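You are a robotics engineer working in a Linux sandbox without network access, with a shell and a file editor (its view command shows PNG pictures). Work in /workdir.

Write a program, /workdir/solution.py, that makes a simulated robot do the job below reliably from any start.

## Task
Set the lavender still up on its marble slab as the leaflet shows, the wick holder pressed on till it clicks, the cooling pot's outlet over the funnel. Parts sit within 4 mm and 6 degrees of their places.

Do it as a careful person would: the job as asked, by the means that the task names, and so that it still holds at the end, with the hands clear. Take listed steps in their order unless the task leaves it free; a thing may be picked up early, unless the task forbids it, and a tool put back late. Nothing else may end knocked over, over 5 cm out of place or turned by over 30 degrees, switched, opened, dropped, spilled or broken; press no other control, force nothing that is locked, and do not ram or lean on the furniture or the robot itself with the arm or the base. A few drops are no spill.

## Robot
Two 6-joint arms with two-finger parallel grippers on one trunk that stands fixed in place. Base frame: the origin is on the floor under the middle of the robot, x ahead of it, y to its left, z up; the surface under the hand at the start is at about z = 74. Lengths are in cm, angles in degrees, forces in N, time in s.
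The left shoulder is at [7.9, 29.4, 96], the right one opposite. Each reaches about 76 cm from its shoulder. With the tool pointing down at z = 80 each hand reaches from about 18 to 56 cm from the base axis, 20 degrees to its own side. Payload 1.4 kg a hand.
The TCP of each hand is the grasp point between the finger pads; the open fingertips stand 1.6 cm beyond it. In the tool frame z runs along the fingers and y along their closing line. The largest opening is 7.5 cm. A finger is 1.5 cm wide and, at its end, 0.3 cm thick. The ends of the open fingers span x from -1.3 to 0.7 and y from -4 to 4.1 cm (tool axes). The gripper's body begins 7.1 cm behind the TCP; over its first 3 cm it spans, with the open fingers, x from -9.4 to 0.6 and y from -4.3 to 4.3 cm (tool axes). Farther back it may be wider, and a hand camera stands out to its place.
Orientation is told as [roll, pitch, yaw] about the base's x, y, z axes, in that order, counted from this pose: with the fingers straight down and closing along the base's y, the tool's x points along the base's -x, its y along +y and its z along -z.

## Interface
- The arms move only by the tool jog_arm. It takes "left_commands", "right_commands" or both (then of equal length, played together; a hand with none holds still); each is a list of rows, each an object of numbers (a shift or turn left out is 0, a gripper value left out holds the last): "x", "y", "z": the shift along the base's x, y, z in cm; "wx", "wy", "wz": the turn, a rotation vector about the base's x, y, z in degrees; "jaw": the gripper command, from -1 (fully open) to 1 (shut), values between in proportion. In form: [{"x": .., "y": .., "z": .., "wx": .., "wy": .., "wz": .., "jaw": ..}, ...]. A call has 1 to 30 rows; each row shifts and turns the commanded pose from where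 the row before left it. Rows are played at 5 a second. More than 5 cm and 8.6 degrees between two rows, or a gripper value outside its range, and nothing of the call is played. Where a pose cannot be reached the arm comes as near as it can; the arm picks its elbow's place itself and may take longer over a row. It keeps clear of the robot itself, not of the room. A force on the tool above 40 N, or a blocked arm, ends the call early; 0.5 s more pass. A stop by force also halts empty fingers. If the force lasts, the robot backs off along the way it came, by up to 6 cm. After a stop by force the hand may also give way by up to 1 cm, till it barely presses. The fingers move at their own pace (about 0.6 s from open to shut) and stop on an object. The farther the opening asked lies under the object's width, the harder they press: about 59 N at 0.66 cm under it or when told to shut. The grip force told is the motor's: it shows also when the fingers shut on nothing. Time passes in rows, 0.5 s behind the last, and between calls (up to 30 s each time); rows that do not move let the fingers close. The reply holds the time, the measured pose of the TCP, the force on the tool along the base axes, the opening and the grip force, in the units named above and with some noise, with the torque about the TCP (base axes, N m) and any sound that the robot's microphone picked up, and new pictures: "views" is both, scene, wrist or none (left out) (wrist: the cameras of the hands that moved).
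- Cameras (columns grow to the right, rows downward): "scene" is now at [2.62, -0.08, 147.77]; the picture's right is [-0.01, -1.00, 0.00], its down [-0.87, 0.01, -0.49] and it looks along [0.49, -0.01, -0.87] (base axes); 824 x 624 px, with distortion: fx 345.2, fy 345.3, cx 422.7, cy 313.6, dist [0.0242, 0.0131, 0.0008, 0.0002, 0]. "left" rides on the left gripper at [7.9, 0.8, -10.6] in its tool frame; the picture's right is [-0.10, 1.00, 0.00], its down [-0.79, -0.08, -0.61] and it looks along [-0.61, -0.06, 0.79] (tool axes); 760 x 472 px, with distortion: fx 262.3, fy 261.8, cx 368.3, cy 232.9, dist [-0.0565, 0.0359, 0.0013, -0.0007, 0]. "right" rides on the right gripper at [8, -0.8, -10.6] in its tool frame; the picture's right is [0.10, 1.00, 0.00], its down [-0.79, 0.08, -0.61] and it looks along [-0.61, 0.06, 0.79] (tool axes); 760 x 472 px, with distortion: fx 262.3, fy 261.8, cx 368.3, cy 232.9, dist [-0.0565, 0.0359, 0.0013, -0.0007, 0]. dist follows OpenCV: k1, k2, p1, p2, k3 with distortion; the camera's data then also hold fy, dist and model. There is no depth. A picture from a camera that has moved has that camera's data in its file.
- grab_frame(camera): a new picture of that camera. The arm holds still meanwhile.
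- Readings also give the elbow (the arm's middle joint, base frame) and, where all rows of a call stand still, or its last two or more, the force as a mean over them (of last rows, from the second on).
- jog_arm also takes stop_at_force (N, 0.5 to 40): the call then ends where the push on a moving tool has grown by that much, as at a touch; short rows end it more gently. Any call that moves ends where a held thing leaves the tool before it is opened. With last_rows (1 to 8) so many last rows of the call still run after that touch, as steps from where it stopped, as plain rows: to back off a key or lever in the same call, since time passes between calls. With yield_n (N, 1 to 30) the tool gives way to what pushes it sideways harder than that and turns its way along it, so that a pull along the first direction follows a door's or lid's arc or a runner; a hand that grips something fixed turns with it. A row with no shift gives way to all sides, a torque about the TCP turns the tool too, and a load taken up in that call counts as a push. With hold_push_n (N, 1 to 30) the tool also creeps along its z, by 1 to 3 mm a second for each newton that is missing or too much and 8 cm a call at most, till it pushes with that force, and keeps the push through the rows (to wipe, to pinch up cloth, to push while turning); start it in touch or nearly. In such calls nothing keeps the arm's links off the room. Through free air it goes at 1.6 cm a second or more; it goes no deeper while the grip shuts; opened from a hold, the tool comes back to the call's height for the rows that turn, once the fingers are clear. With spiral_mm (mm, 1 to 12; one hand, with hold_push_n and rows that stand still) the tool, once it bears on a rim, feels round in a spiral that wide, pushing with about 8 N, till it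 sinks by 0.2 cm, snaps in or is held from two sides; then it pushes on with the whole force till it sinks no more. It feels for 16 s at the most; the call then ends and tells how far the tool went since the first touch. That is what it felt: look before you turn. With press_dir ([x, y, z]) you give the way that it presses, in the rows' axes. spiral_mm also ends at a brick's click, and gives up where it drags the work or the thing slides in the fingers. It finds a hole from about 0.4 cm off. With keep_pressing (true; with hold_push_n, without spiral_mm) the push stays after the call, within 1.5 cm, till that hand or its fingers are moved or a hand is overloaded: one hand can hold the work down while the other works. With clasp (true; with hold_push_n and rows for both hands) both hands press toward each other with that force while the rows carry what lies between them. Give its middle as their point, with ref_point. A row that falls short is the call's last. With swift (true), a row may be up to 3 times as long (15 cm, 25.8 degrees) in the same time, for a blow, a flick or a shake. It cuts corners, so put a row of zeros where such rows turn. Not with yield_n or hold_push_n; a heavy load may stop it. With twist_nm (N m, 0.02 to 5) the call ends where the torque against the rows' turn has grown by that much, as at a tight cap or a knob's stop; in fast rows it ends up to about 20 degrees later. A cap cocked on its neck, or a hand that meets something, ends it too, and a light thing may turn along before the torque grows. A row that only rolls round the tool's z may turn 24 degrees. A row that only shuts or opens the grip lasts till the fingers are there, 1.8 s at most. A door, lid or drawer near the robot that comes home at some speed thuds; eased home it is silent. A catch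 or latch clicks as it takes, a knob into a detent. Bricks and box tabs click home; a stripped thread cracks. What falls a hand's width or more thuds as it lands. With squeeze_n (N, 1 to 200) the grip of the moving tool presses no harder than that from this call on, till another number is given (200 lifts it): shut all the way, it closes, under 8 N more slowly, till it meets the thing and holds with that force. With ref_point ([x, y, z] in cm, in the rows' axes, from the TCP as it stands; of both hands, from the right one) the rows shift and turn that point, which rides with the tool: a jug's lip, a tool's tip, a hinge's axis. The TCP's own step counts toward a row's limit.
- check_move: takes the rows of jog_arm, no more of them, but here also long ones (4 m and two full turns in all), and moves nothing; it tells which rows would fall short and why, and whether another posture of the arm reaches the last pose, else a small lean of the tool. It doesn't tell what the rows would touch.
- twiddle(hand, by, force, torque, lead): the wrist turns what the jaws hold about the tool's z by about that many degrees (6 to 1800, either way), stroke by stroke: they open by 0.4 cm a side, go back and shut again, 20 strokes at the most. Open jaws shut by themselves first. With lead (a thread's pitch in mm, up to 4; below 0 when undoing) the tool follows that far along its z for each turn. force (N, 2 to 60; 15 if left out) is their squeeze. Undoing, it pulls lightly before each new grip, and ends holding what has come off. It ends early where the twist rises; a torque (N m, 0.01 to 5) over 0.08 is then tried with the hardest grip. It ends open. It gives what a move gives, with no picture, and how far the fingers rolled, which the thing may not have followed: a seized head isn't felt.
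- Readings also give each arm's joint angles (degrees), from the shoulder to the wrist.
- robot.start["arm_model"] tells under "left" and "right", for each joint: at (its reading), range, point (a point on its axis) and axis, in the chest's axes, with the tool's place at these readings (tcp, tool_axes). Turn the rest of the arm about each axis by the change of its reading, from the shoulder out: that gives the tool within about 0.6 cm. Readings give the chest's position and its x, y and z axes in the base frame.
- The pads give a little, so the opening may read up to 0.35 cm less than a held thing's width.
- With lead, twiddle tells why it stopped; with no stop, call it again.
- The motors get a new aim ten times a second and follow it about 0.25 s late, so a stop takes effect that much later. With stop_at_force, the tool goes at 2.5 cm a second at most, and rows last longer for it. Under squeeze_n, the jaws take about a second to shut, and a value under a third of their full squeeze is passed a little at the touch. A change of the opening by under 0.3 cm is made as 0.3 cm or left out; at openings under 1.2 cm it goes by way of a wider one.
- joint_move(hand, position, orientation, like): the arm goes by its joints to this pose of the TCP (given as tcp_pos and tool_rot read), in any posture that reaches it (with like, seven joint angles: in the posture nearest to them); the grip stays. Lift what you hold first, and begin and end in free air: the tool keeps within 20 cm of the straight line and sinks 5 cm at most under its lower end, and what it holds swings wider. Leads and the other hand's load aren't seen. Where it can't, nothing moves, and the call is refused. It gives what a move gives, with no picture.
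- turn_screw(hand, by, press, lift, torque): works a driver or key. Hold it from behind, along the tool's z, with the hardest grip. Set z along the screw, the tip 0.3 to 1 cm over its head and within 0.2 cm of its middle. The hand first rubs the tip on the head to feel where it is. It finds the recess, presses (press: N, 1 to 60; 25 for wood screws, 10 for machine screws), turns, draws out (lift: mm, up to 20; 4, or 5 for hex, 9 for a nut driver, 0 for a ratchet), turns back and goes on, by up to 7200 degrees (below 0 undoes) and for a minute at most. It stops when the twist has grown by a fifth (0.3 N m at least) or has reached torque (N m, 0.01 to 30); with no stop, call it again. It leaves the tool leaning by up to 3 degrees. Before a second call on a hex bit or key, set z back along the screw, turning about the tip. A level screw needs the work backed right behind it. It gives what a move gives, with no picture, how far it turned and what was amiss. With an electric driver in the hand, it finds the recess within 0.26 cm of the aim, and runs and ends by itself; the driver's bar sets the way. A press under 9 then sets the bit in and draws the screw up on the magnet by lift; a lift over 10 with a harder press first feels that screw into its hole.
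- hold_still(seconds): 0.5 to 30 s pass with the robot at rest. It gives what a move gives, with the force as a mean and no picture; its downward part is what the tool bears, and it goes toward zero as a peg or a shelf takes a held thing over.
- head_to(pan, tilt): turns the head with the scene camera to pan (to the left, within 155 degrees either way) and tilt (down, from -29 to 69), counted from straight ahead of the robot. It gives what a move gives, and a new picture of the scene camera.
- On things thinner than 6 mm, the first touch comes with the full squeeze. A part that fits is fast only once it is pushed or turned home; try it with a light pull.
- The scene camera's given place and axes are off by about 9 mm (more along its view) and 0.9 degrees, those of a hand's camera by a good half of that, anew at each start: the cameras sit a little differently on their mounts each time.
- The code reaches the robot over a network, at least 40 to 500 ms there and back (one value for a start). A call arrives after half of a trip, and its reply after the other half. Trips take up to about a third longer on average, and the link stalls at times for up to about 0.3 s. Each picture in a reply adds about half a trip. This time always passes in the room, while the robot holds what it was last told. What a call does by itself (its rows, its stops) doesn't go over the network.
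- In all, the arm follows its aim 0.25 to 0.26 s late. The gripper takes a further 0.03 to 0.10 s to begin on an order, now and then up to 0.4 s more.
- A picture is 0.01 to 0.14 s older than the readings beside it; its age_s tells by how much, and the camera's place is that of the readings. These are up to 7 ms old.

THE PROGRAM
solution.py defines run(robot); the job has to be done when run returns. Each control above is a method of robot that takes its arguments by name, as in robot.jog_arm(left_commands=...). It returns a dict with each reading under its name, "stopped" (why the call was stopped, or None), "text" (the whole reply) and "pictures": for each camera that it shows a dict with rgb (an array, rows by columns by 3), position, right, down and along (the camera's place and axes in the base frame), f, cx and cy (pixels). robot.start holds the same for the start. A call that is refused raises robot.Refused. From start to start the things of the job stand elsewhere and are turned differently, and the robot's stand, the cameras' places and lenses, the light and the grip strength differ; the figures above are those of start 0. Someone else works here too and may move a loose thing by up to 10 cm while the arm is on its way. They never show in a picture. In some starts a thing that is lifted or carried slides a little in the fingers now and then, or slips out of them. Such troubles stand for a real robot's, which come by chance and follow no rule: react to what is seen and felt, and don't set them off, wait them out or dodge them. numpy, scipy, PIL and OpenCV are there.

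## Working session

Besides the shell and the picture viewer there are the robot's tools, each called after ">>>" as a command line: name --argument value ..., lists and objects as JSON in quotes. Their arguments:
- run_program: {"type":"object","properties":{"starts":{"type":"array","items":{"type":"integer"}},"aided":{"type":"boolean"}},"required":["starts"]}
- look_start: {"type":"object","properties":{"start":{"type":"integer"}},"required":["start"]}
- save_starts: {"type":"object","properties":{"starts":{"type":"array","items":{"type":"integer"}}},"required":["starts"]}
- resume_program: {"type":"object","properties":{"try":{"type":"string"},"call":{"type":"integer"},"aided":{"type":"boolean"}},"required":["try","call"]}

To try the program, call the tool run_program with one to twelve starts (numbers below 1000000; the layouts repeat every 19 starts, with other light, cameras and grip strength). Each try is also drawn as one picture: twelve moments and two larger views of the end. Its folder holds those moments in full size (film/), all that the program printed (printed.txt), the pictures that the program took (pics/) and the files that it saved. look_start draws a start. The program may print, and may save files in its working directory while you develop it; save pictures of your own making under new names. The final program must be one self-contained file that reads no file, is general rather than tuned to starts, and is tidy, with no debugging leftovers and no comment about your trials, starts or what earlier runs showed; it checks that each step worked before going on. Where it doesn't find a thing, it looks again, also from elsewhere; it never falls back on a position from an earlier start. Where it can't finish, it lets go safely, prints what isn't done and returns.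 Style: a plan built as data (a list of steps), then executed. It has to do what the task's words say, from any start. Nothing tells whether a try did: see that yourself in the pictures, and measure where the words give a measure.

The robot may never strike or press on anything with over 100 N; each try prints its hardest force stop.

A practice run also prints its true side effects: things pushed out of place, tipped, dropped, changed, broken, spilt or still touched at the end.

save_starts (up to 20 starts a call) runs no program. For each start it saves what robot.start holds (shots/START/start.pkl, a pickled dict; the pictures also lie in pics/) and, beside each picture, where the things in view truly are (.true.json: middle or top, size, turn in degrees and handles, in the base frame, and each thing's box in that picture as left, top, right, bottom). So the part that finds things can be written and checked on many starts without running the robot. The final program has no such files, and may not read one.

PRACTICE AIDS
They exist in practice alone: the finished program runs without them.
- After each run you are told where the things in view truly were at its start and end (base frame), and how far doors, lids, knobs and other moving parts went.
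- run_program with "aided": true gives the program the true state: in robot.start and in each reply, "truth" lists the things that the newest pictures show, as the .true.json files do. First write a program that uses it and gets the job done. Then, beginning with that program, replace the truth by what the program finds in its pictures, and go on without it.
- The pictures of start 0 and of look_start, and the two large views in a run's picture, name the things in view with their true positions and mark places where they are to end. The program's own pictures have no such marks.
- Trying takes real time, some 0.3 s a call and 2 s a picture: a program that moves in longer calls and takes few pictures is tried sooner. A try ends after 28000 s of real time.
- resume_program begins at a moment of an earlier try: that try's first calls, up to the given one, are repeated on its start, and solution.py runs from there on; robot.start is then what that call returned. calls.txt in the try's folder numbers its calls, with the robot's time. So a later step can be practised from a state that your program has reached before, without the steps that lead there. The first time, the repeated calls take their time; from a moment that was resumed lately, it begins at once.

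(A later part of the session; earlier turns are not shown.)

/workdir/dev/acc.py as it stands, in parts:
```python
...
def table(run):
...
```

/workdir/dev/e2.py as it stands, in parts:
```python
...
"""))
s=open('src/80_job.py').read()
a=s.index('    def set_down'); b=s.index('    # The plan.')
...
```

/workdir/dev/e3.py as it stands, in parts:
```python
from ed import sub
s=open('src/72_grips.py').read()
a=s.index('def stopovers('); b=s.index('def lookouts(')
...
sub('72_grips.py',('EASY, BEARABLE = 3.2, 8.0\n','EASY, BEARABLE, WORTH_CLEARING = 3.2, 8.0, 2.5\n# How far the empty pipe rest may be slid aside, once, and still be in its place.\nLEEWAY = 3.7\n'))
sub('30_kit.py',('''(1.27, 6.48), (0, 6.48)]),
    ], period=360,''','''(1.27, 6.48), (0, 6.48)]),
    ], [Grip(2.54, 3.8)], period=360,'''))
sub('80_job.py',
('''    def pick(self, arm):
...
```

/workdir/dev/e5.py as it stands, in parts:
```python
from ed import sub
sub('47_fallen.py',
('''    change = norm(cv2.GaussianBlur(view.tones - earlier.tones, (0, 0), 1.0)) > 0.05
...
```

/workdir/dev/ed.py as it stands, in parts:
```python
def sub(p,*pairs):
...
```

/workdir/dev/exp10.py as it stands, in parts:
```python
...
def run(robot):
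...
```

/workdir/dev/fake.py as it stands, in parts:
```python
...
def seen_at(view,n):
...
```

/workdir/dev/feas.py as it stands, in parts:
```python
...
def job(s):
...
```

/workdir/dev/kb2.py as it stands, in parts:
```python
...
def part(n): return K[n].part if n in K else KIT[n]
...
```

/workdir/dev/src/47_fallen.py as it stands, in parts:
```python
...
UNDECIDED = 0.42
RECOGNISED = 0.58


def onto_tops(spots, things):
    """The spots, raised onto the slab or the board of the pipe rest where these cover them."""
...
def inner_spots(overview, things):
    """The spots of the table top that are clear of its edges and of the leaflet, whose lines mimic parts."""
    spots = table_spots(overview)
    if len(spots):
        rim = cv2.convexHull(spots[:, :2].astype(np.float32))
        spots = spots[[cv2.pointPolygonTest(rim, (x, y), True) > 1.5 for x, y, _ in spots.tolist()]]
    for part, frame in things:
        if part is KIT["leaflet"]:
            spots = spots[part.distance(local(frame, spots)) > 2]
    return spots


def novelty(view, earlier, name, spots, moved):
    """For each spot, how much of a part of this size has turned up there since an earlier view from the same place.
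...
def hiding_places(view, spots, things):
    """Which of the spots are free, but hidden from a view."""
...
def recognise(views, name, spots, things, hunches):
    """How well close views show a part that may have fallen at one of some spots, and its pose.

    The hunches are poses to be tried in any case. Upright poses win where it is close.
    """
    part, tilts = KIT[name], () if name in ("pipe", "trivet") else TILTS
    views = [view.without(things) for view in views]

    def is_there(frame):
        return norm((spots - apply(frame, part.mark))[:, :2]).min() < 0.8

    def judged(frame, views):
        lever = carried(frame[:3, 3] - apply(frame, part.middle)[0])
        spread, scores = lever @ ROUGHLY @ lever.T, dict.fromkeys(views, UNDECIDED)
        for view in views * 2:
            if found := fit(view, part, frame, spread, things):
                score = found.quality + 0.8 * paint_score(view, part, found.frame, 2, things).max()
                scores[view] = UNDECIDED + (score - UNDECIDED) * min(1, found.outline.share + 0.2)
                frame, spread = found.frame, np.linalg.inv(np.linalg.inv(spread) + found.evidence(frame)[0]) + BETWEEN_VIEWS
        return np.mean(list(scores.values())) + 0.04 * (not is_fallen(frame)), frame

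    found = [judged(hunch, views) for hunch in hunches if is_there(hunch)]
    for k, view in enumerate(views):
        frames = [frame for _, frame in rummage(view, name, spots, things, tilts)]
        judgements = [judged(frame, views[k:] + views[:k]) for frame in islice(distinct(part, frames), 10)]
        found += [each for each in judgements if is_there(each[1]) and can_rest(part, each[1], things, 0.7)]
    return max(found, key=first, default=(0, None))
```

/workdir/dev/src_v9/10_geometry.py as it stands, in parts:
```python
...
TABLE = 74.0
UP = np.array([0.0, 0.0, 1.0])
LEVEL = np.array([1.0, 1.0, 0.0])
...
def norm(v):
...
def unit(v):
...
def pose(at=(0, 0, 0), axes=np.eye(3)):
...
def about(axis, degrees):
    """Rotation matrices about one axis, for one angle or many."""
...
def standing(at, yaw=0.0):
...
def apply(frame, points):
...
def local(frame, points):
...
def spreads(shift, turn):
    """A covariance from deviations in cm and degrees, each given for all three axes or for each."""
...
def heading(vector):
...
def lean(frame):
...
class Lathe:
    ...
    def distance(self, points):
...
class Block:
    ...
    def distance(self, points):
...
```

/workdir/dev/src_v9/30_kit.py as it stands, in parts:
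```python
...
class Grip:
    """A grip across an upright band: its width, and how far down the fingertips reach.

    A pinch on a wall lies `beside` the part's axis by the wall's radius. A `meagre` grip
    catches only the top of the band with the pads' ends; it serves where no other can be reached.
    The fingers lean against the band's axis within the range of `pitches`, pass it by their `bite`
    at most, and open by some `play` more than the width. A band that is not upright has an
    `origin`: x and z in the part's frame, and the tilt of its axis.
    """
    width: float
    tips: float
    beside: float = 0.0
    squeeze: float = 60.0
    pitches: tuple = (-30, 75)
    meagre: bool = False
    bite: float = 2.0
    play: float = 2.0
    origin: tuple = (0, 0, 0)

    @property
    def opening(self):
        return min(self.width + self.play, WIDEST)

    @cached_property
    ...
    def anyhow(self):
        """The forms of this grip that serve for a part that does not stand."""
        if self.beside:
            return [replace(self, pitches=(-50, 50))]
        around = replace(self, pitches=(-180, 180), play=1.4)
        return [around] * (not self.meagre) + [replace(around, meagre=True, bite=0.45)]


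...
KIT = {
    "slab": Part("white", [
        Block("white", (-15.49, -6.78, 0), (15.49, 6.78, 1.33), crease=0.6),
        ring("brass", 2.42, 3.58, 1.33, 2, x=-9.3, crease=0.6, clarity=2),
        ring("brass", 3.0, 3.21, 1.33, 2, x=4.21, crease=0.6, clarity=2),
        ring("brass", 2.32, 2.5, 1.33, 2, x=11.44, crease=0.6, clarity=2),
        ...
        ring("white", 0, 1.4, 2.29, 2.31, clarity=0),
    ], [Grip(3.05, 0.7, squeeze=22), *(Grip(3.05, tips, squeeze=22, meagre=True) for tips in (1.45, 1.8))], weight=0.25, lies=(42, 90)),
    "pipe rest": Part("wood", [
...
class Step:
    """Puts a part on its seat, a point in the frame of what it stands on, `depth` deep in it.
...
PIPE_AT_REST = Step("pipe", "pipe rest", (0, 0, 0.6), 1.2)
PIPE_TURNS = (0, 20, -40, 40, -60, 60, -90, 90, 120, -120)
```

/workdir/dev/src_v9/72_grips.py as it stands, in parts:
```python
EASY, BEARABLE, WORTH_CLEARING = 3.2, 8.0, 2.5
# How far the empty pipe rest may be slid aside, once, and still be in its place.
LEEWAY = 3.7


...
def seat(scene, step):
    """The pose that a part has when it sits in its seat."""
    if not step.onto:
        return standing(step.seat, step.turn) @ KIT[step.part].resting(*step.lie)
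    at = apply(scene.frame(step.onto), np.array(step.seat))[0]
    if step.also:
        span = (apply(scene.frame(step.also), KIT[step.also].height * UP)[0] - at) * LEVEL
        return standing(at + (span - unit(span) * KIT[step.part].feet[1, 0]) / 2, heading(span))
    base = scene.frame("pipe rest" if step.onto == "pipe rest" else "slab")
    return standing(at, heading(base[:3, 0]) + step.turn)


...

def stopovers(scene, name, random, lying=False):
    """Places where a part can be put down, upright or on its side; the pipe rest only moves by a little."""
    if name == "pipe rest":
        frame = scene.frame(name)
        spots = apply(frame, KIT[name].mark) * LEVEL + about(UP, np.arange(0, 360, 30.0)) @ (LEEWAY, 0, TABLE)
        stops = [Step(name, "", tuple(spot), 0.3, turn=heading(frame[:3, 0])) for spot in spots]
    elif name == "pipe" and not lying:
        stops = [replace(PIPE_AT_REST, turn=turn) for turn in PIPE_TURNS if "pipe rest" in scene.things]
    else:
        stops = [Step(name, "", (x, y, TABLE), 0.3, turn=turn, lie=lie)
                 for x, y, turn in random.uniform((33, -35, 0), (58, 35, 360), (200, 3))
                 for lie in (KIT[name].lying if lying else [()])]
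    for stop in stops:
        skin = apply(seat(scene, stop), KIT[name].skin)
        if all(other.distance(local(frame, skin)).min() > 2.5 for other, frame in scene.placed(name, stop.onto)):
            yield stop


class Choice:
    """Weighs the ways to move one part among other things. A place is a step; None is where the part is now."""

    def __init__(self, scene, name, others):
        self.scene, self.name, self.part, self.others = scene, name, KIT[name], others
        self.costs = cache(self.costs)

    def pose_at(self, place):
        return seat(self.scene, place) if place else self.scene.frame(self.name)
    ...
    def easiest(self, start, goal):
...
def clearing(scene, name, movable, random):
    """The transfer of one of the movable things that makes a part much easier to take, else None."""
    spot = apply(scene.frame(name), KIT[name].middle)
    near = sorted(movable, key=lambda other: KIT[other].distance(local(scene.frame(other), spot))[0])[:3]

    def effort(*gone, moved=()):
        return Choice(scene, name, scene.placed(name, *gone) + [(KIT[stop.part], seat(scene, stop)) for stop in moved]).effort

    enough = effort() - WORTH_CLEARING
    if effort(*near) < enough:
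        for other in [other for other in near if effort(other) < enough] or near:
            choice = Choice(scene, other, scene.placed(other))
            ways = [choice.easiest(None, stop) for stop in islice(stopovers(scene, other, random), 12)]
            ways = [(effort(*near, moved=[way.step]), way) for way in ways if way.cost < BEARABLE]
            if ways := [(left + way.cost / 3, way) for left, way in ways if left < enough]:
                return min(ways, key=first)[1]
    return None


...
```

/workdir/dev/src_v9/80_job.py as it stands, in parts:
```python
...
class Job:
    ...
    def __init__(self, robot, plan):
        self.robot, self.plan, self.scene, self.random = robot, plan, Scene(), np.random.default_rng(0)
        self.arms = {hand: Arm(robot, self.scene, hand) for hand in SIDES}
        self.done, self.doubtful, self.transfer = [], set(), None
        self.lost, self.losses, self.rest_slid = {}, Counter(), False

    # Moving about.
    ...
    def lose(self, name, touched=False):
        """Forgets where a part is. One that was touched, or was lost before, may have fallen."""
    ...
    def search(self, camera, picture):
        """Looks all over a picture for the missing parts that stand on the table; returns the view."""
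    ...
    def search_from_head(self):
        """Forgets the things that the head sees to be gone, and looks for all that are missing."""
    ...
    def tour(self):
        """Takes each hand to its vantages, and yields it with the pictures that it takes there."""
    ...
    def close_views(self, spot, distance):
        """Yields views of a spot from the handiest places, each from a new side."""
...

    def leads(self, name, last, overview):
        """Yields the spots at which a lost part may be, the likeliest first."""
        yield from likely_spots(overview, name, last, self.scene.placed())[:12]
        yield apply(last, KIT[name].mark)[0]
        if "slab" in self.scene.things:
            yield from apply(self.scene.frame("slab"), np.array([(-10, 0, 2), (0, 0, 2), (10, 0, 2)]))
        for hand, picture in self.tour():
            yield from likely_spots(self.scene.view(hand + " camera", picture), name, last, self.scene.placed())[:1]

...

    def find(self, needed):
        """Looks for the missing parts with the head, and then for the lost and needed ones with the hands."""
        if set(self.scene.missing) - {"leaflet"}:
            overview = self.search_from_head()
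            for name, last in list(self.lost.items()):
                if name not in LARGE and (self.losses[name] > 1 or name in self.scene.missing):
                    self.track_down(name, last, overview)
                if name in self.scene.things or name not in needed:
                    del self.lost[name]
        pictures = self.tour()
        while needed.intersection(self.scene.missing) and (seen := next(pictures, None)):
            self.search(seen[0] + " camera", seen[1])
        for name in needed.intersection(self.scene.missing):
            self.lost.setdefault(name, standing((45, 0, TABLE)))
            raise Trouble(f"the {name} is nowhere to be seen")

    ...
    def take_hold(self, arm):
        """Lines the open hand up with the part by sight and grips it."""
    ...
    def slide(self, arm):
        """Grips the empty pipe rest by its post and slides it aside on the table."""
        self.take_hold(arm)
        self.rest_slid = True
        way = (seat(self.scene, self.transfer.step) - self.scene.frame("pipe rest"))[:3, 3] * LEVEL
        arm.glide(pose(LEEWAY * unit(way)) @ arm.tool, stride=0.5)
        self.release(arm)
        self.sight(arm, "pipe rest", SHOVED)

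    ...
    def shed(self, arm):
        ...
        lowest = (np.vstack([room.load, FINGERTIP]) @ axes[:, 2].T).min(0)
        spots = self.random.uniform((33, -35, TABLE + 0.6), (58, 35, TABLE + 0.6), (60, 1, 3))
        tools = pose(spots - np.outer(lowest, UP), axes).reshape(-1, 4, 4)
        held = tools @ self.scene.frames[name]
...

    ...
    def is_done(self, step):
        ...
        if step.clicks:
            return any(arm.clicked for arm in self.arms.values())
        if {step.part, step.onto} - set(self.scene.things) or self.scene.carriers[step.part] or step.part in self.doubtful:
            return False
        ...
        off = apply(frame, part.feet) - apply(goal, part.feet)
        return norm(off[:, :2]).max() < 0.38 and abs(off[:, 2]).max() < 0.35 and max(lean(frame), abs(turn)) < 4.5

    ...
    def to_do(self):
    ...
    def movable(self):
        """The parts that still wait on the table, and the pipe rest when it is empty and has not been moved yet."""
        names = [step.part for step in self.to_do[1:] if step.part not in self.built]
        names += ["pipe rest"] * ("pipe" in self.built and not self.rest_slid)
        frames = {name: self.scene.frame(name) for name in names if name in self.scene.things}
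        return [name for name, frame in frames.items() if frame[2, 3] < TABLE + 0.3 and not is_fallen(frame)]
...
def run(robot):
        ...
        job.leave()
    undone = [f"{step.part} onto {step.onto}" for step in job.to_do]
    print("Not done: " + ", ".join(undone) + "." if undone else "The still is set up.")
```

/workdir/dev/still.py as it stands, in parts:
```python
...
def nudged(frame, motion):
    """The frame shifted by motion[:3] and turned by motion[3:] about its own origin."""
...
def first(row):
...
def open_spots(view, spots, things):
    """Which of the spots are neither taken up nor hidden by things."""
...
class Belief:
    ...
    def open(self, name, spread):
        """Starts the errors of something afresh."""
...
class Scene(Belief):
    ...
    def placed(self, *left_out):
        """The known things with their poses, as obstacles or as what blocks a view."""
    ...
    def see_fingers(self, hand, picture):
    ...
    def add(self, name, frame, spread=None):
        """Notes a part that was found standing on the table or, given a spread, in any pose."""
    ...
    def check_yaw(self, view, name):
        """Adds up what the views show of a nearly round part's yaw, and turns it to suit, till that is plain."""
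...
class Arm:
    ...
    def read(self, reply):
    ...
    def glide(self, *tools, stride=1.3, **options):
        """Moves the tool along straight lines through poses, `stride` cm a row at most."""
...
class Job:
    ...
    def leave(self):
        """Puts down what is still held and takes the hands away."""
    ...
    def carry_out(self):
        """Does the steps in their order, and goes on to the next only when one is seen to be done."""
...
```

```bash
cd /workdir/dev; cat > e1.py <<'EOF'
from ed import sub
sub('47_fallen.py',
('''    """The spots of the table top that are clear of its edges and of the leaflet, whose lines mimic parts."""''',
 '''    """The spots of the table top that are clear of its edges and in front of the leaflet, whose lines mimic parts."""'''),
('''            spots = spots[part.distance(local(frame, spots)) > 2]
''','''            spots = spots[(part.distance(local(frame, spots)) > 2) & open_spots(overview, spots, [(part, frame)])]
'''),
('''RECOGNISED = 0.58
''','''RECOGNISED = 0.58
LEADS = 12
'''))
s=open('src/80_job.py').read()
a=s.index('    def leads(self'); b=s.index('    def find(self')
s=s[:a]+'''    def leads(self, name, hunches, spots, overview):
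        """Yields the places to look at for a lost part, each with how much is new there since the beginning.

        What is new, hidden from the head or near the part's last place comes first.
        """
        frames, things = {other: self.scene.frame(other) for other in self.scene.things}, self.scene.placed()
        moved = [(KIT[other], frame) for other, frame in frames.items()
                 if norm((frame - self.first_frames.get(other, 0))[:3, 3]) > 1.5]
        places = np.vstack([*(apply(hunch, KIT[name].mark) for hunch in hunches), onto_tops(spots, things)])
        new = novelty(overview, self.first_view, name, places, moved)
        promise = new + 0.2 * hiding_places(overview, places, things) - 0.008 * norm((places - places[0])[:, :2])
        promise[:len(hunches)] += 0.25
        for _ in range(LEADS):
            best = promise.argmax()
            yield places[best], new[best]
            apart = norm(places - places[best])
            promise -= (apart < 4) + 0.3 * (apart < 7)

    def track_down(self, name, last, overview):
        """Looks closely at one place after another, till it is plain where and how a lost part rests.

        The more often it was lost, the plainer that has to be before the other places are left out.
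        """
        scene, hunches, finds = self.scene, [last, self.scene.frame(name)], []
        scene.lose(name)
        spots = inner_spots(overview, scene.placed())
        for place, new in self.leads(name, hunches, spots, overview):
            views = list(islice(self.close_views(place, 5.5 + 1.2 * KIT[name].radius), 2))
            score, frame = recognise(views, name, spots[norm((spots - place)[:, :2]) < 6.5], scene.placed(), hunches)
            finds.append((score + 0.25 * new, frame, views))
            if finds[-1][0] > RECOGNISED + 0.07 * self.losses[name]:
                break
        score, frame, views = max(finds, key=first)
        if score > RECOGNISED:
            if frame[2, 3] < TABLE + 0.4 and lean(frame) < 7:
                scene.add(name, standing((*frame[:2, 3], TABLE), heading(frame[:3, 0])))
            else:
                scene.add(name, frame, spreads((0.6, 0.6, 0.2), 3))
            for view in views:
                if name in scene.unsure:
                    scene.check_yaw(view, name)

'''+s[b:]
open('src/80_job.py','w').write(s)
sub('80_job.py',
('''        self.lost, self.losses, self.rest_slid = {}, Counter(), False
''','''        self.lost, self.losses, self.first_view, self.first_frames = {}, Counter(), None, {}
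'''),
('''        self.search_from_head()
        for hand, picture in self.tour():
            self.scene.see_fingers(hand, picture)
            self.search(hand + " camera", picture)
''','''        self.first_view = self.search_from_head()
        for hand, picture in self.tour():
            self.scene.see_fingers(hand, picture)
            self.search(hand + " camera", picture)
        self.first_frames = {name: self.scene.frame(name) for name in self.scene.things}
'''),
('''        """Grips the empty pipe rest by its post and slides it aside on the table."""
        self.take_hold(arm)
        self.rest_slid = True
        way = (seat(self.scene, self.transfer.step) - self.scene.frame("pipe rest"))[:3, 3] * LEVEL
        arm.glide(pose(LEEWAY * unit(way)) @ arm.tool, stride=0.5)
''','''        """Grips the empty pipe rest by its post and slides it over the table; its way back is added to the plan."""
        self.take_hold(arm)
        if self.plan[-1].part != "pipe rest":
            self.plan = self.plan + [rest_moved(self.scene, np.zeros(3))]
        arm.glide(seat(self.scene, self.transfer.step) @ np.linalg.inv(self.scene.frames["pipe rest"]), stride=0.5)
'''),
('''        if {step.part, step.onto} - set(self.scene.things) or self''','''        if {step.part, step.onto} - {"", *self.scene.things} or self'''),
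('''        return norm(off[:, :2]).max() < 0.38 and''','''        if not step.onto:
            return norm(off).max() < 2 and abs(turn) < 12
        return norm(off[:, :2]).max() < 0.38 and'''),
('''        """The parts that still wait on the table, and the pipe rest when it is empty and has not been moved yet."""''',
 '''        """The parts that still wait on the table, and the pipe rest when it is empty."""'''),
('''        names += ["pipe rest"] * ("pipe" in self.built and not self.rest_slid)
''','''        names += ["pipe rest"] * ("pipe" in self.built and self.to_do[0].part != "pipe rest")
'''),
('''    undone = [f"{step.part} onto {step.onto}" for step in job.to_do]''','''    undone = [f"{step.part} onto {step.onto or 'its place'}" for step in job.to_do]'''))
sub('47_fallen.py',
('''    found = [judged(hunch, views) for hunch in hunches if is_there(hunch)]''','''    found = [judged(hunch, views) for hunch in hunches if views and is_there(hunch)]'''),
('''        return norm((spots - apply(frame, part.mark))[:, :2]).min() < 0.8''','''        return (norm((spots - apply(frame, part.mark))[:, :2]) < 0.8).any()'''))
s=open('src/72_grips.py').read()
a=s.index('def stopovers('); b=s.index('class Choice')
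s=s[:a]+'''def rest_moved(scene, way):
    """The step that slides the pipe rest along a way from where it is."""
    frame = scene.frame("pipe rest")
    x, y, _ = apply(frame, KIT["pipe rest"].mark)[0] + way
    return Step("pipe rest", "", (x, y, TABLE), 0.3, turn=heading(frame[:3, 0]))


def slides(scene):
    """Places to which the empty pipe rest can be slid without meeting anything or nearing an edge of the table."""
    skin = apply(scene.frame("pipe rest"), KIT["pipe rest"].skin)
    bounds = np.vstack([skin[:, :2], MIDDLE])
    for way in about(UP, np.arange(0, 360, 30.0)) @ (SLIDE, 0, 0):
        swept = np.vstack([skin + share * way for share in (0.25, 0.5, 0.75, 1)])
        gap = min(other.distance(local(frame, swept)).min() for other, frame in scene.placed("pipe rest"))
        if gap > 1.5 and abs(swept[:, :2] - swept[:, :2].clip(bounds.min(0), bounds.max(0))).max() < 0.5:
            yield rest_moved(scene, way)


def stopovers(scene, name, random, lying=False):
    """Places where a part can be put down, upright or on its side."""
    if name == "pipe rest":
        stops = []
    elif name == "pipe" and not lying:
        stops = [replace(PIPE_AT_REST, turn=turn) for turn in PIPE_TURNS if "pipe rest" in scene.things]
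    else:
        stops = [Step(name, "", (*random.uniform(*MIDDLE), TABLE), 0.3, turn=turn, lie=lie)
                 for turn in random.uniform(0, 360, 200) for lie in (KIT[name].lying if lying else [()])]
    for stop in stops:
        skin = apply(seat(scene, stop), KIT[name].skin)
        if all(other.distance(local(frame, skin)).min() > 2.5 for other, frame in scene.placed(name, stop.onto)):
            yield stop


'''+s[b:]
open('src/72_grips.py','w').write(s)
sub('72_grips.py',
('''# How far the empty pipe rest may be slid aside, once, and still be in its place.
LEEWAY = 3.7
''','''# The corners of the middle of the table, where parts may be put down, and how far the pipe rest is slid out of the way.
MIDDLE = np.array([(33, -35), (58, 35)])
SLIDE = 9.0
'''),
('''            ways = [choice.easiest(None, stop) for stop in islice(stopovers(scene, other, random), 12)]
''','''            stops = slides(scene) if other == "pipe rest" else stopovers(scene, other, random)
            ways = [choice.easiest(None, stop) for stop in islice(stops, 12)]
'''))
sub('80_job.py',('''        spots = self.random.uniform((33, -35, TABLE + 0.6), (58, 35, TABLE + 0.6), (60, 1, 3))
''','''        spots = self.random.uniform(*np.c_[MIDDLE, [TABLE + 0.6] * 2], (60, 1, 3))
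'''))
sub('30_kit.py',
('''    meagre: bool = False
''','''    meagre: int = 0
'''),
('''    A pinch on a wall lies `beside` the part's axis by the wall's radius. A `meagre` grip
    catches only the top of the band with the pads' ends; it serves where no other can be reached.''',
'''    A pinch on a wall lies `beside` the part's axis by the wall's radius. The more `meagre` a grip is,
    the less of the band it catches with the pads' ends; it serves where no other can be reached.'''),
('''    ], [Grip(3.05, 0.7, squeeze=22), *(Grip(3.05, tips, squeeze=22, meagre=True) for tips in (1.45, 1.8))], weight=0.25, lies=(42, 90)),''',
'''    ], [Grip(3.05, 0.7, squeeze=22), *(Grip(3.05, tips, squeeze=22, meagre=1) for tips in (1.45, 1.8)),
        Grip(3.05, 1.45, squeeze=22, meagre=2, bite=0.6)], weight=0.25, lies=(42, 90)),'''))
s=open('src/30_kit.py').read().replace('meagre=True','meagre=1'); open('src/30_kit.py','w').write(s)
EOF
python e1.py && ./build.sh; grep -n "fallen_grips" -B3 -A6 src/10_geometry.py; cat fake.py; cat exp10.py; cat a2.py
```

```text
272-                 lies=(90,), spin=0, gloss=1.0, spare_grips=()):
273-        self.paint, self.shapes, self.grips, self.weight, self.period = paint, shapes, grips, weight, period
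274-        self.feet, self.tip, self.gloss = np.array(feet, float), tip, gloss
275:        self.fallen_grips = [form for grip in (*grips, *spare_grips) for form in grip.anyhow()]
276-        self.lying = sorted(set(product(lies, (spin, -spin))))
277-        self.skin = np.vstack([apply(shape.frame, shape.skin(1.5)) for shape in shapes])
278-        self.height = self.skin[:, 2].max()
279-        self.middle = (self.skin.min(0) + self.skin.max(0)) / 2
280-        self.radius = norm(self.skin - self.middle).max()
281-        self.mark = self.middle if mark is None else np.array(mark, float)
"""offline stand-in: friction model, mocked vision"""
from feas import *
import feas, time, traceback
PIC={k:{a:b for a,b in p.items()} for k,p in pickle.load(open('../shots/0/start.pkl','rb'))['pictures'].items()}
class Fake:
    class Refused(Exception): pass
    def __init__(s,seed):
        s.rng=r=np.random.default_rng(seed); s.W=frames(L[seed%19]); st=pickle.load(open(f'../shots/{seed%19}/start.pkl','rb'))
        s.q={h:np.delete(st[h+'_joint angles'],2) for h in SIDES}; s.cmd={h:LINKAGES[h].tool(s.q[h]) for h in SIDES}; s.off={h:np.clip(r.normal(0,1.8,6),-4,4) for h in SIDES}
        s.mount={h:nudged(MOUNTS[h],r.normal(0,[.3]*3+[.003]*3)) for h in SIDES}; s.w={h:7.5 for h in SIDES}; s.held={h:None for h in SIDES}; s.t=0; s.pics=0; s.calls=0; s.low=(9,''); s.notes=[]; s.drops=list(r.choice([p.part for p in PLAN],int(os.environ.get('DROPS',0)),replace=False))+os.environ.get('DROP','').split(',')
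        s.head=View(PIC['scene']).eye; s.true_head=nudged(s.head,r.normal(0,[.5]*3+[.008]*3)); s.start=s.reply(SIDES)
    def tool(s,h): return LINKAGES[h].tool(s.q[h]+s.off[h])
    def reply(s,cams=()):
        s.calls+=1; s.t+=.7; R={'stopped':None,'text':'','time':s.t,'pictures':{}}
        for h in SIDES:
            T=LINKAGES[h].tool(s.q[h]); R[h+'_tcp_pos']=T[:3,3].round(2); R[h+'_tool_rot']=Rotation.from_matrix(T[:3,:3]@POINTING_DOWN).as_euler('xyz',degrees=True).round(1); R[h+'_gripper_width']=s.w[h]
            if s.held[h]: s.W[s.held[h][0]]=s.tool(h)@s.held[h][1]
        for c in cams: s.pics+=1; R['pictures'][c]=dict(PIC[c],true=(s.true_head if c=='scene' else s.tool(c)@s.mount[c],dict(s.W),None if c=='scene' else s.tool(c)))
        return R
    def head_to(s,pan,tilt): return s.reply(['scene'])
    def hold_still(s,seconds): return s.reply()
    def joint_move(s,hand,position,orientation,like):
        s.cmd[hand]=pose(position,Rotation.from_euler('xyz',orientation,degrees=True).as_matrix()@POINTING_DOWN); return s.reply()
    def jog_arm(s,left_commands=None,right_commands=None,views=None,hold_push_n=None,**k):
        h='left' if left_commands else 'right'; rows=left_commands or right_commands; assert 1<=len(rows)<=30; lk=LINKAGES[h]; M=lk.weight_moments(s.q[h]); jit=s.rng.normal(0,JITTER); path=[]
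        for r in rows:
            m=np.array([r.get(a,0) for a in ROW_KEYS]); assert norm(m[:3])<=5 and norm(m[3:])<=8.6; s.cmd[h]=nudged(s.cmd[h],m*np.repeat([1,np.pi/180],3)); c=lk.solve(s.cmd[h]); M=lk.weight_moments(c); c=c-SAG_PER_MOMENT*M; band=FRICTION_LAG+LAG_PER_MOMENT*abs(M)+jit; s.t+=.2
            if s.held[h] and np.isfinite(c).all(): c=c-KIT[s.held[h][0]].weight*np.degrees(lk.jacobian(c,apply(s.tool(h)@s.held[h][1],KIT[s.held[h][0]].middle)[0])[2])/100/STIFFNESS
            assert np.isfinite(c).all()
            s.q[h]=np.clip(s.q[h],c-band,c+band); path.append(s.q[h]+s.off[h])
            if 'jaw' in r: s.jaw(h,(1-r['jaw'])*3.75)
            if s.held[h] and s.held[h][0] in s.drops and (s.tool(h)@s.held[h][1])[2,3]>s.W[s.held[h][0]][2,3]+3:
                n=s.held[h][0]; s.drops.remove(n); s.held[h]=None; s.w[h]=0; s.cmd={a:LINKAGES[a].tool(s.q[a]) for a in SIDES}
                if n=='pipe' or s.rng.random()<float(os.environ.get('FALL',.8)):
                    for k in range(500):
                        F=standing(np.r_[apply(s.W[n],KIT[n].mark)[0,:2]+s.rng.normal(0,1.5+k/25,2),74],s.rng.uniform(0,360))@KIT[n].resting(*KIT[n].lying[s.rng.integers(len(KIT[n].lying))])
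                        if all(KIT[m].distance(local(G,apply(F,KIT[n].skin))).min()>0 for m,G in s.W.items() if m!=n): s.W[n]=F; break
                R=s.reply(); R['stopped']='left the tool'; return R
        hd=s.held[h]; sc=S.Scene(); room=Room(sc,h,[(KIT[n],F) for n,F in s.W.items() if not(hd and n==hd[0])],s.w[h],other_posture=s.q[OTHER[h]]); g=room.gaps(np.array(path))[1]
        if g.min()<s.low[0]: s.low=(round(g.min(),2),np.unravel_index(g.argmin(),g.shape)[1].item(),s.now)
        if hold_push_n and hd: s.q[h]=lk.solve(raised(s.tool(h),s.W['burner'][2,3]+2.4-(s.tool(h)@hd[1])[2,3]))-s.off[h]; R=s.reply([h] if views else ()); R['text']='sound: a click'; return R
        return s.reply([h] if views else ())
    def jaw(s,h,w):
        T=s.tool(h); s.t+=.5
        if w<.1 and not s.held[h]:
            for n,F in s.W.items():
                for g in KIT[n].grips:
                    p=local(F,apply(T,PAD+[0,-g.beside,0]))[0]
                    if norm(p[:2])<.6 and abs(p[2]-g.tips-1.1)<.9:
                        rel=np.linalg.inv(T)@F; rel[1,3]-=local(T,apply(F,np.array([0,0,p[2]])))[0,1]+g.beside; s.held[h]=(n,rel); s.w[h]=g.width-.1; return
        if s.held[h]:
            if w<s.w[h]: return
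            n=s.held[h][0]; F=T@s.held[h][1]; s.held[h]=None; z=74; e=None
            for st in PLAN+[PIPE_AT_REST]:
                a=apply(s.W[st.onto],np.array(st.seat))[0]
                if st.part==n and norm(a-F[:3,3])<1.5: z=a[2]; e=F[:3,3]-a
            if e is None or norm(e[:2])>.2 or abs(e[2])>.3: s.notes.append(f'{n}:{e if e is None else e.round(2)}')
            s.W[n]=standing((*F[:2,3],z),heading(F[:3,0])) if lean(F)<20 else raised(F,74-apply(F,KIT[n].skin)[:,2].min())
        s.w[h]=w
    now=''
class MockView(View):
    def __init__(s,p):
        s.true=p.get('true'); s.rgb=p['rgb']; s.dist=np.array(p['dist'],float); s.focal=np.array([p['f'],p['fy']]); s.centre=np.array([p['cx'],p['cy']])
        s.eye=pose(p['position'],Rotation.from_matrix(np.array([p['right'],p['down'],p['along']]).T).as_matrix()); s.tones=np.ones((472,760,1),np.float32); s.free=np.pad(np.ones(np.subtract(s.rgb.shape[:2],6),np.uint8),3)
def mock_fit(view,part,expected,spread,others=()):
    eye,W,tool=view.true; F=tool if part is Fingers else W[next(n for n in KIT if KIT[n] is part)]; F=view.eye@np.linalg.inv(eye)@F
    if part is not Fingers and not part.period: F=F@standing((0,0,0),heading(local(F,expected[:3,1][None]+F[:3,3])[0])-90)
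    o=Outline(view,part,expected,others)
    if not o.enough: return None
    J=o.drawn(expected)[2]; info=(J.T*o.weights*.5)@J; K=np.linalg.inv(spread+np.diag(np.repeat([.02,.002],3)**2)); z=motion_between(expected,F)
    d=np.linalg.solve(info+K,info@z+J.T@(np.sqrt(o.weights*.5)*np.random.normal(0,.7,len(J)))); su=d@K@d
    return Fit(nudged(expected,d),info,K@d,.55 if su<40 else .1,su,o)
def mock_survey(view,names,known):
    eye,W,_=view.true; out={}
    for n in names:
        F=W[n]
        if lean(F)>10 or F[2,3]>74.8: continue
        m=apply(F,KIT[n].mark); p=view.pixels(apply(view.eye@np.linalg.inv(eye),m)); out[n]=pose(view.meeting(p,m[0,2])[0]-m[0])@F
    return out
def seen_at(view,n):
    eye,W,_=view.true; return view.eye@np.linalg.inv(eye)@W[n]
def mock_spots(view,name,last,things):
    m=apply(view.true[1][name],KIT[name].mark)[0]; return [m+np.random.normal(0,1,3)*LEVEL]
def mock_recognise(views,name,spot,things,hunches):
    F=seen_at(views[-1],name)
    return (.9,nudged(F,np.random.normal(0,[.15]*3+[.02]*3))) if norm(apply(F,KIT[name].mark)[0,:2]-spot[:2])<6.5 else (.3,None)
S.likely_spots=mock_spots; S.recognise=mock_recognise
def mock_push(a,posture,forces,point): a.bear(-forces[-1],point); a.clicked|=max(forces)>10
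S.Arm.push=mock_push
S.View=MockView; S.fit=mock_fit; S.survey=mock_survey; S.fin_scores=lambda v,n,f,o:np.eye(KIT[n].period//2)[0]*.3; S.Scene.presence=lambda s,n,f:f.quality
def one(seed):
    R=Fake(seed); t0=time.time(); out=[]; nt=S.next_transfer
    def spy(scene,step,*a,**k):
        R.now=step.part; t=nt(scene,step,*a,**k); t and out.append(f'{step.part[:2]}{"" if t.step==step else "_" if t.step.lie else "*"}{t.hand[0]}{np.degrees(np.arccos(-t.tool[2,2])):.0f}'+(f'({t.cost:.0f})' if t.cost>3.5 else '')); return t
    cl=S.clearing
    def spy2(scene,name,*a):
        t0=time.time(); t=cl(scene,name,*a); out.append(f'<{t.step.part} {np.round(t.step.seat[:2])} {t.hand[0]} {t.cost:.1f} {time.time()-t0:.0f}s>' if t else f'<- {time.time()-t0:.0f}s>'); return t
    S.clearing=spy2; skip=int(os.environ.get('SKIP',0)); gk=S.Job.get_to_know
    for st in PLAN[:skip]:
        G=R.W[st.onto]@pose(st.seat); G[:3,:3]=R.W['slab'][:3,:3]; R.W[st.part]=G
    def gk2(job):
        gk(job); sc=job.scene
        for st in PLAN[:skip]:
            sc.lose(st.part); sc.add(st.part,sc.frame('slab')@np.linalg.inv(R.W['slab'])@R.W[st.part],spreads(.3,.5)); sc.unsure.pop(st.part,None); job.done.append(st)
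    def gk3(job): gk2(job); R.low=(9,"")
    S.Job.get_to_know=gk3
    S.next_transfer=spy; S.print=lambda *a:out.append('['+' '.join(map(str,a))+']')
    place=S.Job.place; sd=S.Job.set_down; sheds=list(R.rng.choice([p.part for p in PLAN],int(os.environ.get('SHEDS',0)),replace=False))
    def place2(job,arm):
        if job.held(arm) in sheds: sheds.remove(job.held(arm)); job.carry(arm); raise Trouble('practice')
        place(job,arm)
    S.Job.place=place2; S.Job.set_down=S.Job.shed if sheds else sd
    try: S.run(R)
    except Exception: out.append(traceback.format_exc())
    S.clearing=cl; S.Job.get_to_know=gk; S.next_transfer=nt; S.Job.place=place; S.Job.set_down=sd
    return f'{seed} '+' '.join(out)+f' | sim {R.t:.0f} calls {R.calls} pics {R.pics} cpu {time.time()-t0:.0f} low {R.low} {R.notes}'
if __name__=='__main__':
    with Pool(2) as p:
        for r in p.imap(one,[int(a) for a in sys.argv[1:]]): print(r,flush=True)
"""short practice plans: sliding the rest, dropped wick holders and thermometers"""
import os,re,logger,numpy as np, still as S
from still import *
from dropper import Dropper
KIND={10:'rest',29:'rest',48:'rest',59:'wick',2:'wick',7:'wick',12:'wick',6:'wick',52:'thermometer',14:'thermometer',1:'thermometer',5:'thermometer',8:'thermometer'}
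def rest(robot,st,put):
    job=Job(robot,PLAN); job.get_to_know(); sc=job.scene
    c=Choice(sc,'pipe',sc.placed('pipe')); stops=[s for s in islice(stopovers(sc,'pipe',job.random,True),60) if s.seat[1]>-12]
    job.transfer=min((c.easiest(None,s) for s in stops),key=lambda w:w.cost); st['step']='pipe'
    if np.isinf(job.transfer.cost): job.transfer=c.easiest(None,PIPE_AT_REST)
    arm=job.arms[job.transfer.hand]; job.pick(arm); job.shed(arm); job.transfer=None; job.find({'thermometer'})
    job.done=[PLAN[-2]]; goal=min(islice(stopovers(sc,'thermometer',job.random),20),key=lambda s:s.seat[1]); job.plan=[PLAN[-2],goal]
    for k in range(5):
        try:
            if job.transfer: job.recover()
            job.find({'thermometer','pipe rest'}); t=job.transfer=job.choose(goal); arm=job.arms[t.hand]; print(t.step.part,t.cost,t.step.seat,t.grip)
            if t.step.part=='pipe rest': job.slide(arm); job.transfer=None
            else:
                job.pick(arm); job.place(arm); job.transfer=None
                if t.step.part=='thermometer': break
        except Trouble as e: S.print('trouble',e)
    job.leave()
def run(robot):
    k=int(re.search(r'start(\d+)',os.getcwd())[1]); kind=KIND[k]; logger.CAP=190
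    if kind=='rest': return logger.run(robot,main=rest)
    D=Dropper(k); name='wick holder' if kind=='wick' else kind; todo=[name]
    S.PLAN[:]=PLAN[:2]+PLAN[2:] if kind=='wick' else [PLAN[7],Step('thermometer','flask',(0,0,3.8),1.15)]+[p for p in PLAN if p.part not in('flask','thermometer')]
    def want(st):
        if st['step'] in todo: todo.remove(st['step']); return True
    att=S.Job.attempt
    def attempt(job,step):
        if len(job.done)>=2: job.leave(); raise SystemError('enough')
        att(job,step)
    S.Job.attempt=attempt; D.want=want; logger.run(robot,hook=D)
from lg import *
for run,n in (('037_start29',36),('037_start10',36)):
    E=load(run); e=[e for e in E if e[0]=='see' and e[1]<=n][-1]; sc=pickle.loads(e[5]); sc.tried=[]
    print(run,sc.frame('thermometer')[:3,3],sc.frame('pipe rest')[:3,3],sc.errors['right'][:6],sc.errors['right'][BASE])
    R=sc.frame('pipe rest'); oth=sc.placed('thermometer','pipe rest','pipe','pot','funnel','flask','coil')
    def best(things,bite=2):
        o=[]
        for g in KIT['thermometer'].grips:
            g=replace(g,bite=bite); room=Room(sc,'right',things+[(KIT['thermometer'],sc.frame('thermometer'))],g.opening); T=sc.frame('thermometer')@g.tools
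            c=room.awkwardness(T,(0,1.5,4.5),0.3); i,j=np.unravel_index(c.argmin(),c.shape); o.append(f'{c.min():.1f}@{180-lean(T[i,j]):.0f}/{heading(T[i,j][:3,2]):.0f}#{np.isfinite(c).sum()}' if np.isfinite(c.min()) else '-')
        return ' '.join(o)
    print('none',best(oth),'|',best(oth,.6))
    for d in (2.7,3.7,4.5,8):
        for a in (-135,-90,-45,180,135,90):
            t=oth+[(KIT['pipe rest'],pose(about(UP,a)@(d,0,0))@R)]; print(d,a,best(t),'|',best(t,.6))
```

```bash
cd /workdir/dev; python - <<'EOF'
s=open('fake.py').read()
a=s.index('def mock_spots'); b=s.index('def mock_push')
s=s[:a]+'''def mock_novelty(view,earlier,name,spots,moved):
    m=apply(view.true[1][name],KIT[name].mark)[0]; return np.exp(-norm((spots-m)[:,:2])**2/8)*np.random.choice([0,.6])
def mock_recognise(views,name,spots,things,hunches):
    if not views: return 0,None
    F=seen_at(views[-1],name)
    return (1.0,nudged(F,np.random.normal(0,[.15]*3+[.02]*3))) if norm(apply(F,KIT[name].mark)[0,:2]-spots[:,:2]).min()<.8 else (.3,F)
S.novelty=mock_novelty; S.recognise=mock_recognise; S.inner_spots=lambda v,t:np.array(list(product(np.arange(28,82,.7),np.arange(-48,48,.7),[TABLE])))
'''+s[b:]
open('fake.py','w').write(s)
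EOF
export OMP_NUM_THREADS=1 OPENBLAS_NUM_THREADS=1; SKIP=12 timeout 500 python fake.py 10 29 48 67 86 105
```

```text
10 pir47 pil50 thr60(13) <pipe rest [ 52. -43.] r 1.9 3s> thr58(8) pir42 [The still is set up.] | sim 186 calls 95 pics 39 cpu 51 low (np.float64(-0.35), 39, 'pipe') ['pipe:[-0.18 -0.42 -0.47]', 'pipe rest:None', 'thermometer:[-0.15 -0.21 -0.43]', 'pipe rest:None']
29 pir47 thr60(20) <pipe rest [ 53. -44.] r 1.9 3s> thr58(8) <- 1s> pir47 [The still is set up.] | sim 152 calls 76 pics 32 cpu 33 low (np.float64(0.09), 39, 'pipe') ['pipe rest:None', 'pipe rest:None']
48 pir47 thr60(11) <pipe rest [ 52. -43.] r 1.8 3s> thr56(8) pir42 [The still is set up.] | sim 153 calls 76 pics 32 cpu 44 low (np.float64(0.04), 39, 'pipe') ['pipe rest:None', 'pipe rest:None']
67 pir47 thr60(11) <pipe rest [ 52. -43.] r 1.8 4s> thr56(7) pir35 [The still is set up.] | sim 151 calls 75 pics 32 cpu 47 low (np.float64(0.15), 39, 'pipe') ['pipe rest:None', 'pipe rest:None']
86 pir47 thr60(13) <pipe rest [ 52. -43.] r 1.8 2s> thr58(8) pir42 [The still is set up.] | sim 153 calls 77 pics 32 cpu 43 low (np.float64(-0.07), 39, 'pipe') ['pipe:[-0.14 -0.16 -0.4 ]', 'pipe rest:None', 'thermometer:[ 0.   -0.21 -0.13]', 'pipe rest:None']
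105 pir47 thr60(14) <pipe rest [ 52. -43.] r 1.9 3s> thr58(8) <- 1s> pir47 [The still is set up.] | sim 153 calls 76 pics 32 cpu 44 low (np.float64(-0.12), 39, 'pipe') ['pipe:[-0.18 -0.18 -0.3 ]', 'pipe rest:None', 'pipe rest:None']
```

```bash
cd /workdir/dev; python - <<'EOF'
s=open('exp10.py').read()
a=s.index("    for k in range(5):"); b=s.index("def run(")
s=s[:a]+'''    job.carry_out(); job.leave()
'''+s[b:]
s=s.replace("logger.CAP=190","logger.CAP=170")
open('exp10.py','w').write(s)
EOF
cat logger.py; cat dropper.py; cat ../solution.py
```

```text
"""dev wrapper: runs still.run and logs"""
import sys,os,time,pickle,copy,traceback,cv2,numpy as np
import still as S
from lay import NAMES
CAP=520
def run(robot,main=None,hook=None):
    t0=time.time(); fs=[open('log00.pkl','wb')]; st={'truth':{}, 'n':0,'step':'','pic':None}
    def put(*e):
        if fs[-1].tell()>30e6: fs.append(open(f'log{len(fs):02}.pkl','wb'))
        pickle.dump(e,fs[-1]); fs[-1].flush()
    def truth(r):
        T={NAMES[t['name']]:t for t in r.get('truth',None) or [] if t['name'] in NAMES}; st['truth']=T; return T
    class Spy:
        Refused=robot.Refused; start=robot.start
        def __getattr__(s,name):
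            def call(**k):
                if st['n']>CAP: raise RuntimeError('call cap')
                r=hook(robot,name,k,stack(),st) if hook else getattr(robot,name)(**k); st['n']+=1; st['time']=r.get('time')
                put('call',st['n'],st['step'],name,k,{a:b for a,b in r.items() if a not in('pictures','truth')},truth(r) if r.get('pictures') else None,time.time()-t0,sys._getframe(1).f_code.co_name,stack()); return r
            return call
    def stack(): return '/'.join(x.name for x in traceback.extract_stack() if x.filename.endswith('still.py') and x.name not in('run','jog','follow','play'))
    view,see,nt=S.Scene.view,S.Scene.see,S.next_transfer
    def view2(s,camera,picture): st['pic']=picture; return view(s,camera,picture)
    def see2(s,v,camera,main=None,mishap=None):
        before=pickle.dumps(s); fits=see(s,v,camera,main,mishap); doubts={main:mishap} if main else None; p=dict(st['pic']); p['rgb']=cv2.imencode('.png',p['rgb'])[1]
        put('see',st['n'],st['step'],camera,p,before,doubts,{n:(x.quality,x.surprise,x.outline.share) for n,x in fits.items()},{n:s.frame(n) for n in list(s.frames)+list(S.SIDES)},st['truth'],stack()); return fits
    def nt2(scene,step,*a,**k):
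        st['step']=step.part; t=nt(scene,step,*a,**k); t and put('plan',st['n'],step.part,t); return t
    S.Scene.view,S.Scene.see,S.next_transfer=view2,see2,nt2
    fo=S.Arm.follow
    def fo2(a,postures,**k):
        q0,l0,lag=a.joints,a.load,a.lag; fo(a,postures,**k); put('follow',st['n'],st['step'],dict(h=a.hand,q0=q0,goal=postures[-1],q=a.joints,cmd=a.command,sense=a.sense,load0=l0,load=a.load,give=a.give(a.joints),lag=lag,stack=stack()))
    S.Arm.follow=fo2
    def pr(*a): put('print',st['n'],st['step'],' '.join(map(str,a))); print(f'[{st["n"]}]',*a)
    S.print=pr
    try: main(Spy(),st,put) if main else S.run(Spy())
    except Exception: print(traceback.format_exc())
    print('calls',st['n'],'sim',st.get('time'),'real',round(time.time()-t0))
"""practice: lets the held part fall at a chosen moment, as a slip does"""
import numpy as np, still as S
class Dropper:
    def __init__(s,seed): s.rng=np.random.default_rng(seed); s.left=None; s.want=lambda st:False; s.count=0
    def __call__(s,robot,name,k,stack,st):
        h='left' if 'left_commands' in k else 'right'; rows=k.get(h+'_commands')
        if name=='jog_arm' and s.left is not None and ('pick/glide' in stack or 'carry/go' in stack):
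            if s.left<len(rows):
                n=max(s.left,1); rows=[dict(r) for r in rows[:n+2]]; rows[n-1]['jaw']=S.jaw_for(min(s.width+0.7,7.5)); s.left=None; s.count+=1
                robot.jog_arm(**{h+'_commands':rows}); r=robot.jog_arm(**{h+'_commands':[{'jaw':1.0}]})
                r=dict(robot.joint_move(hand=h,position=list(map(float,r[h+'_tcp_pos'])),orientation=list(map(float,r[h+'_tool_rot'])),like=list(map(float,r[h+'_joint angles']))))
                r['stopped']='the held thing left the tool (practice)'; return r
            s.left-=len(rows)
        r=getattr(robot,name)(**k)
        if 'squeeze_n' in k and 'pick' in stack:
            s.left=None
            if s.want(st): s.left=int(s.rng.integers(5,19)); s.width=r[h+'_gripper_width']
        return r
import sys; sys.path.insert(0,'/workdir/dev')
from exp10 import run
```

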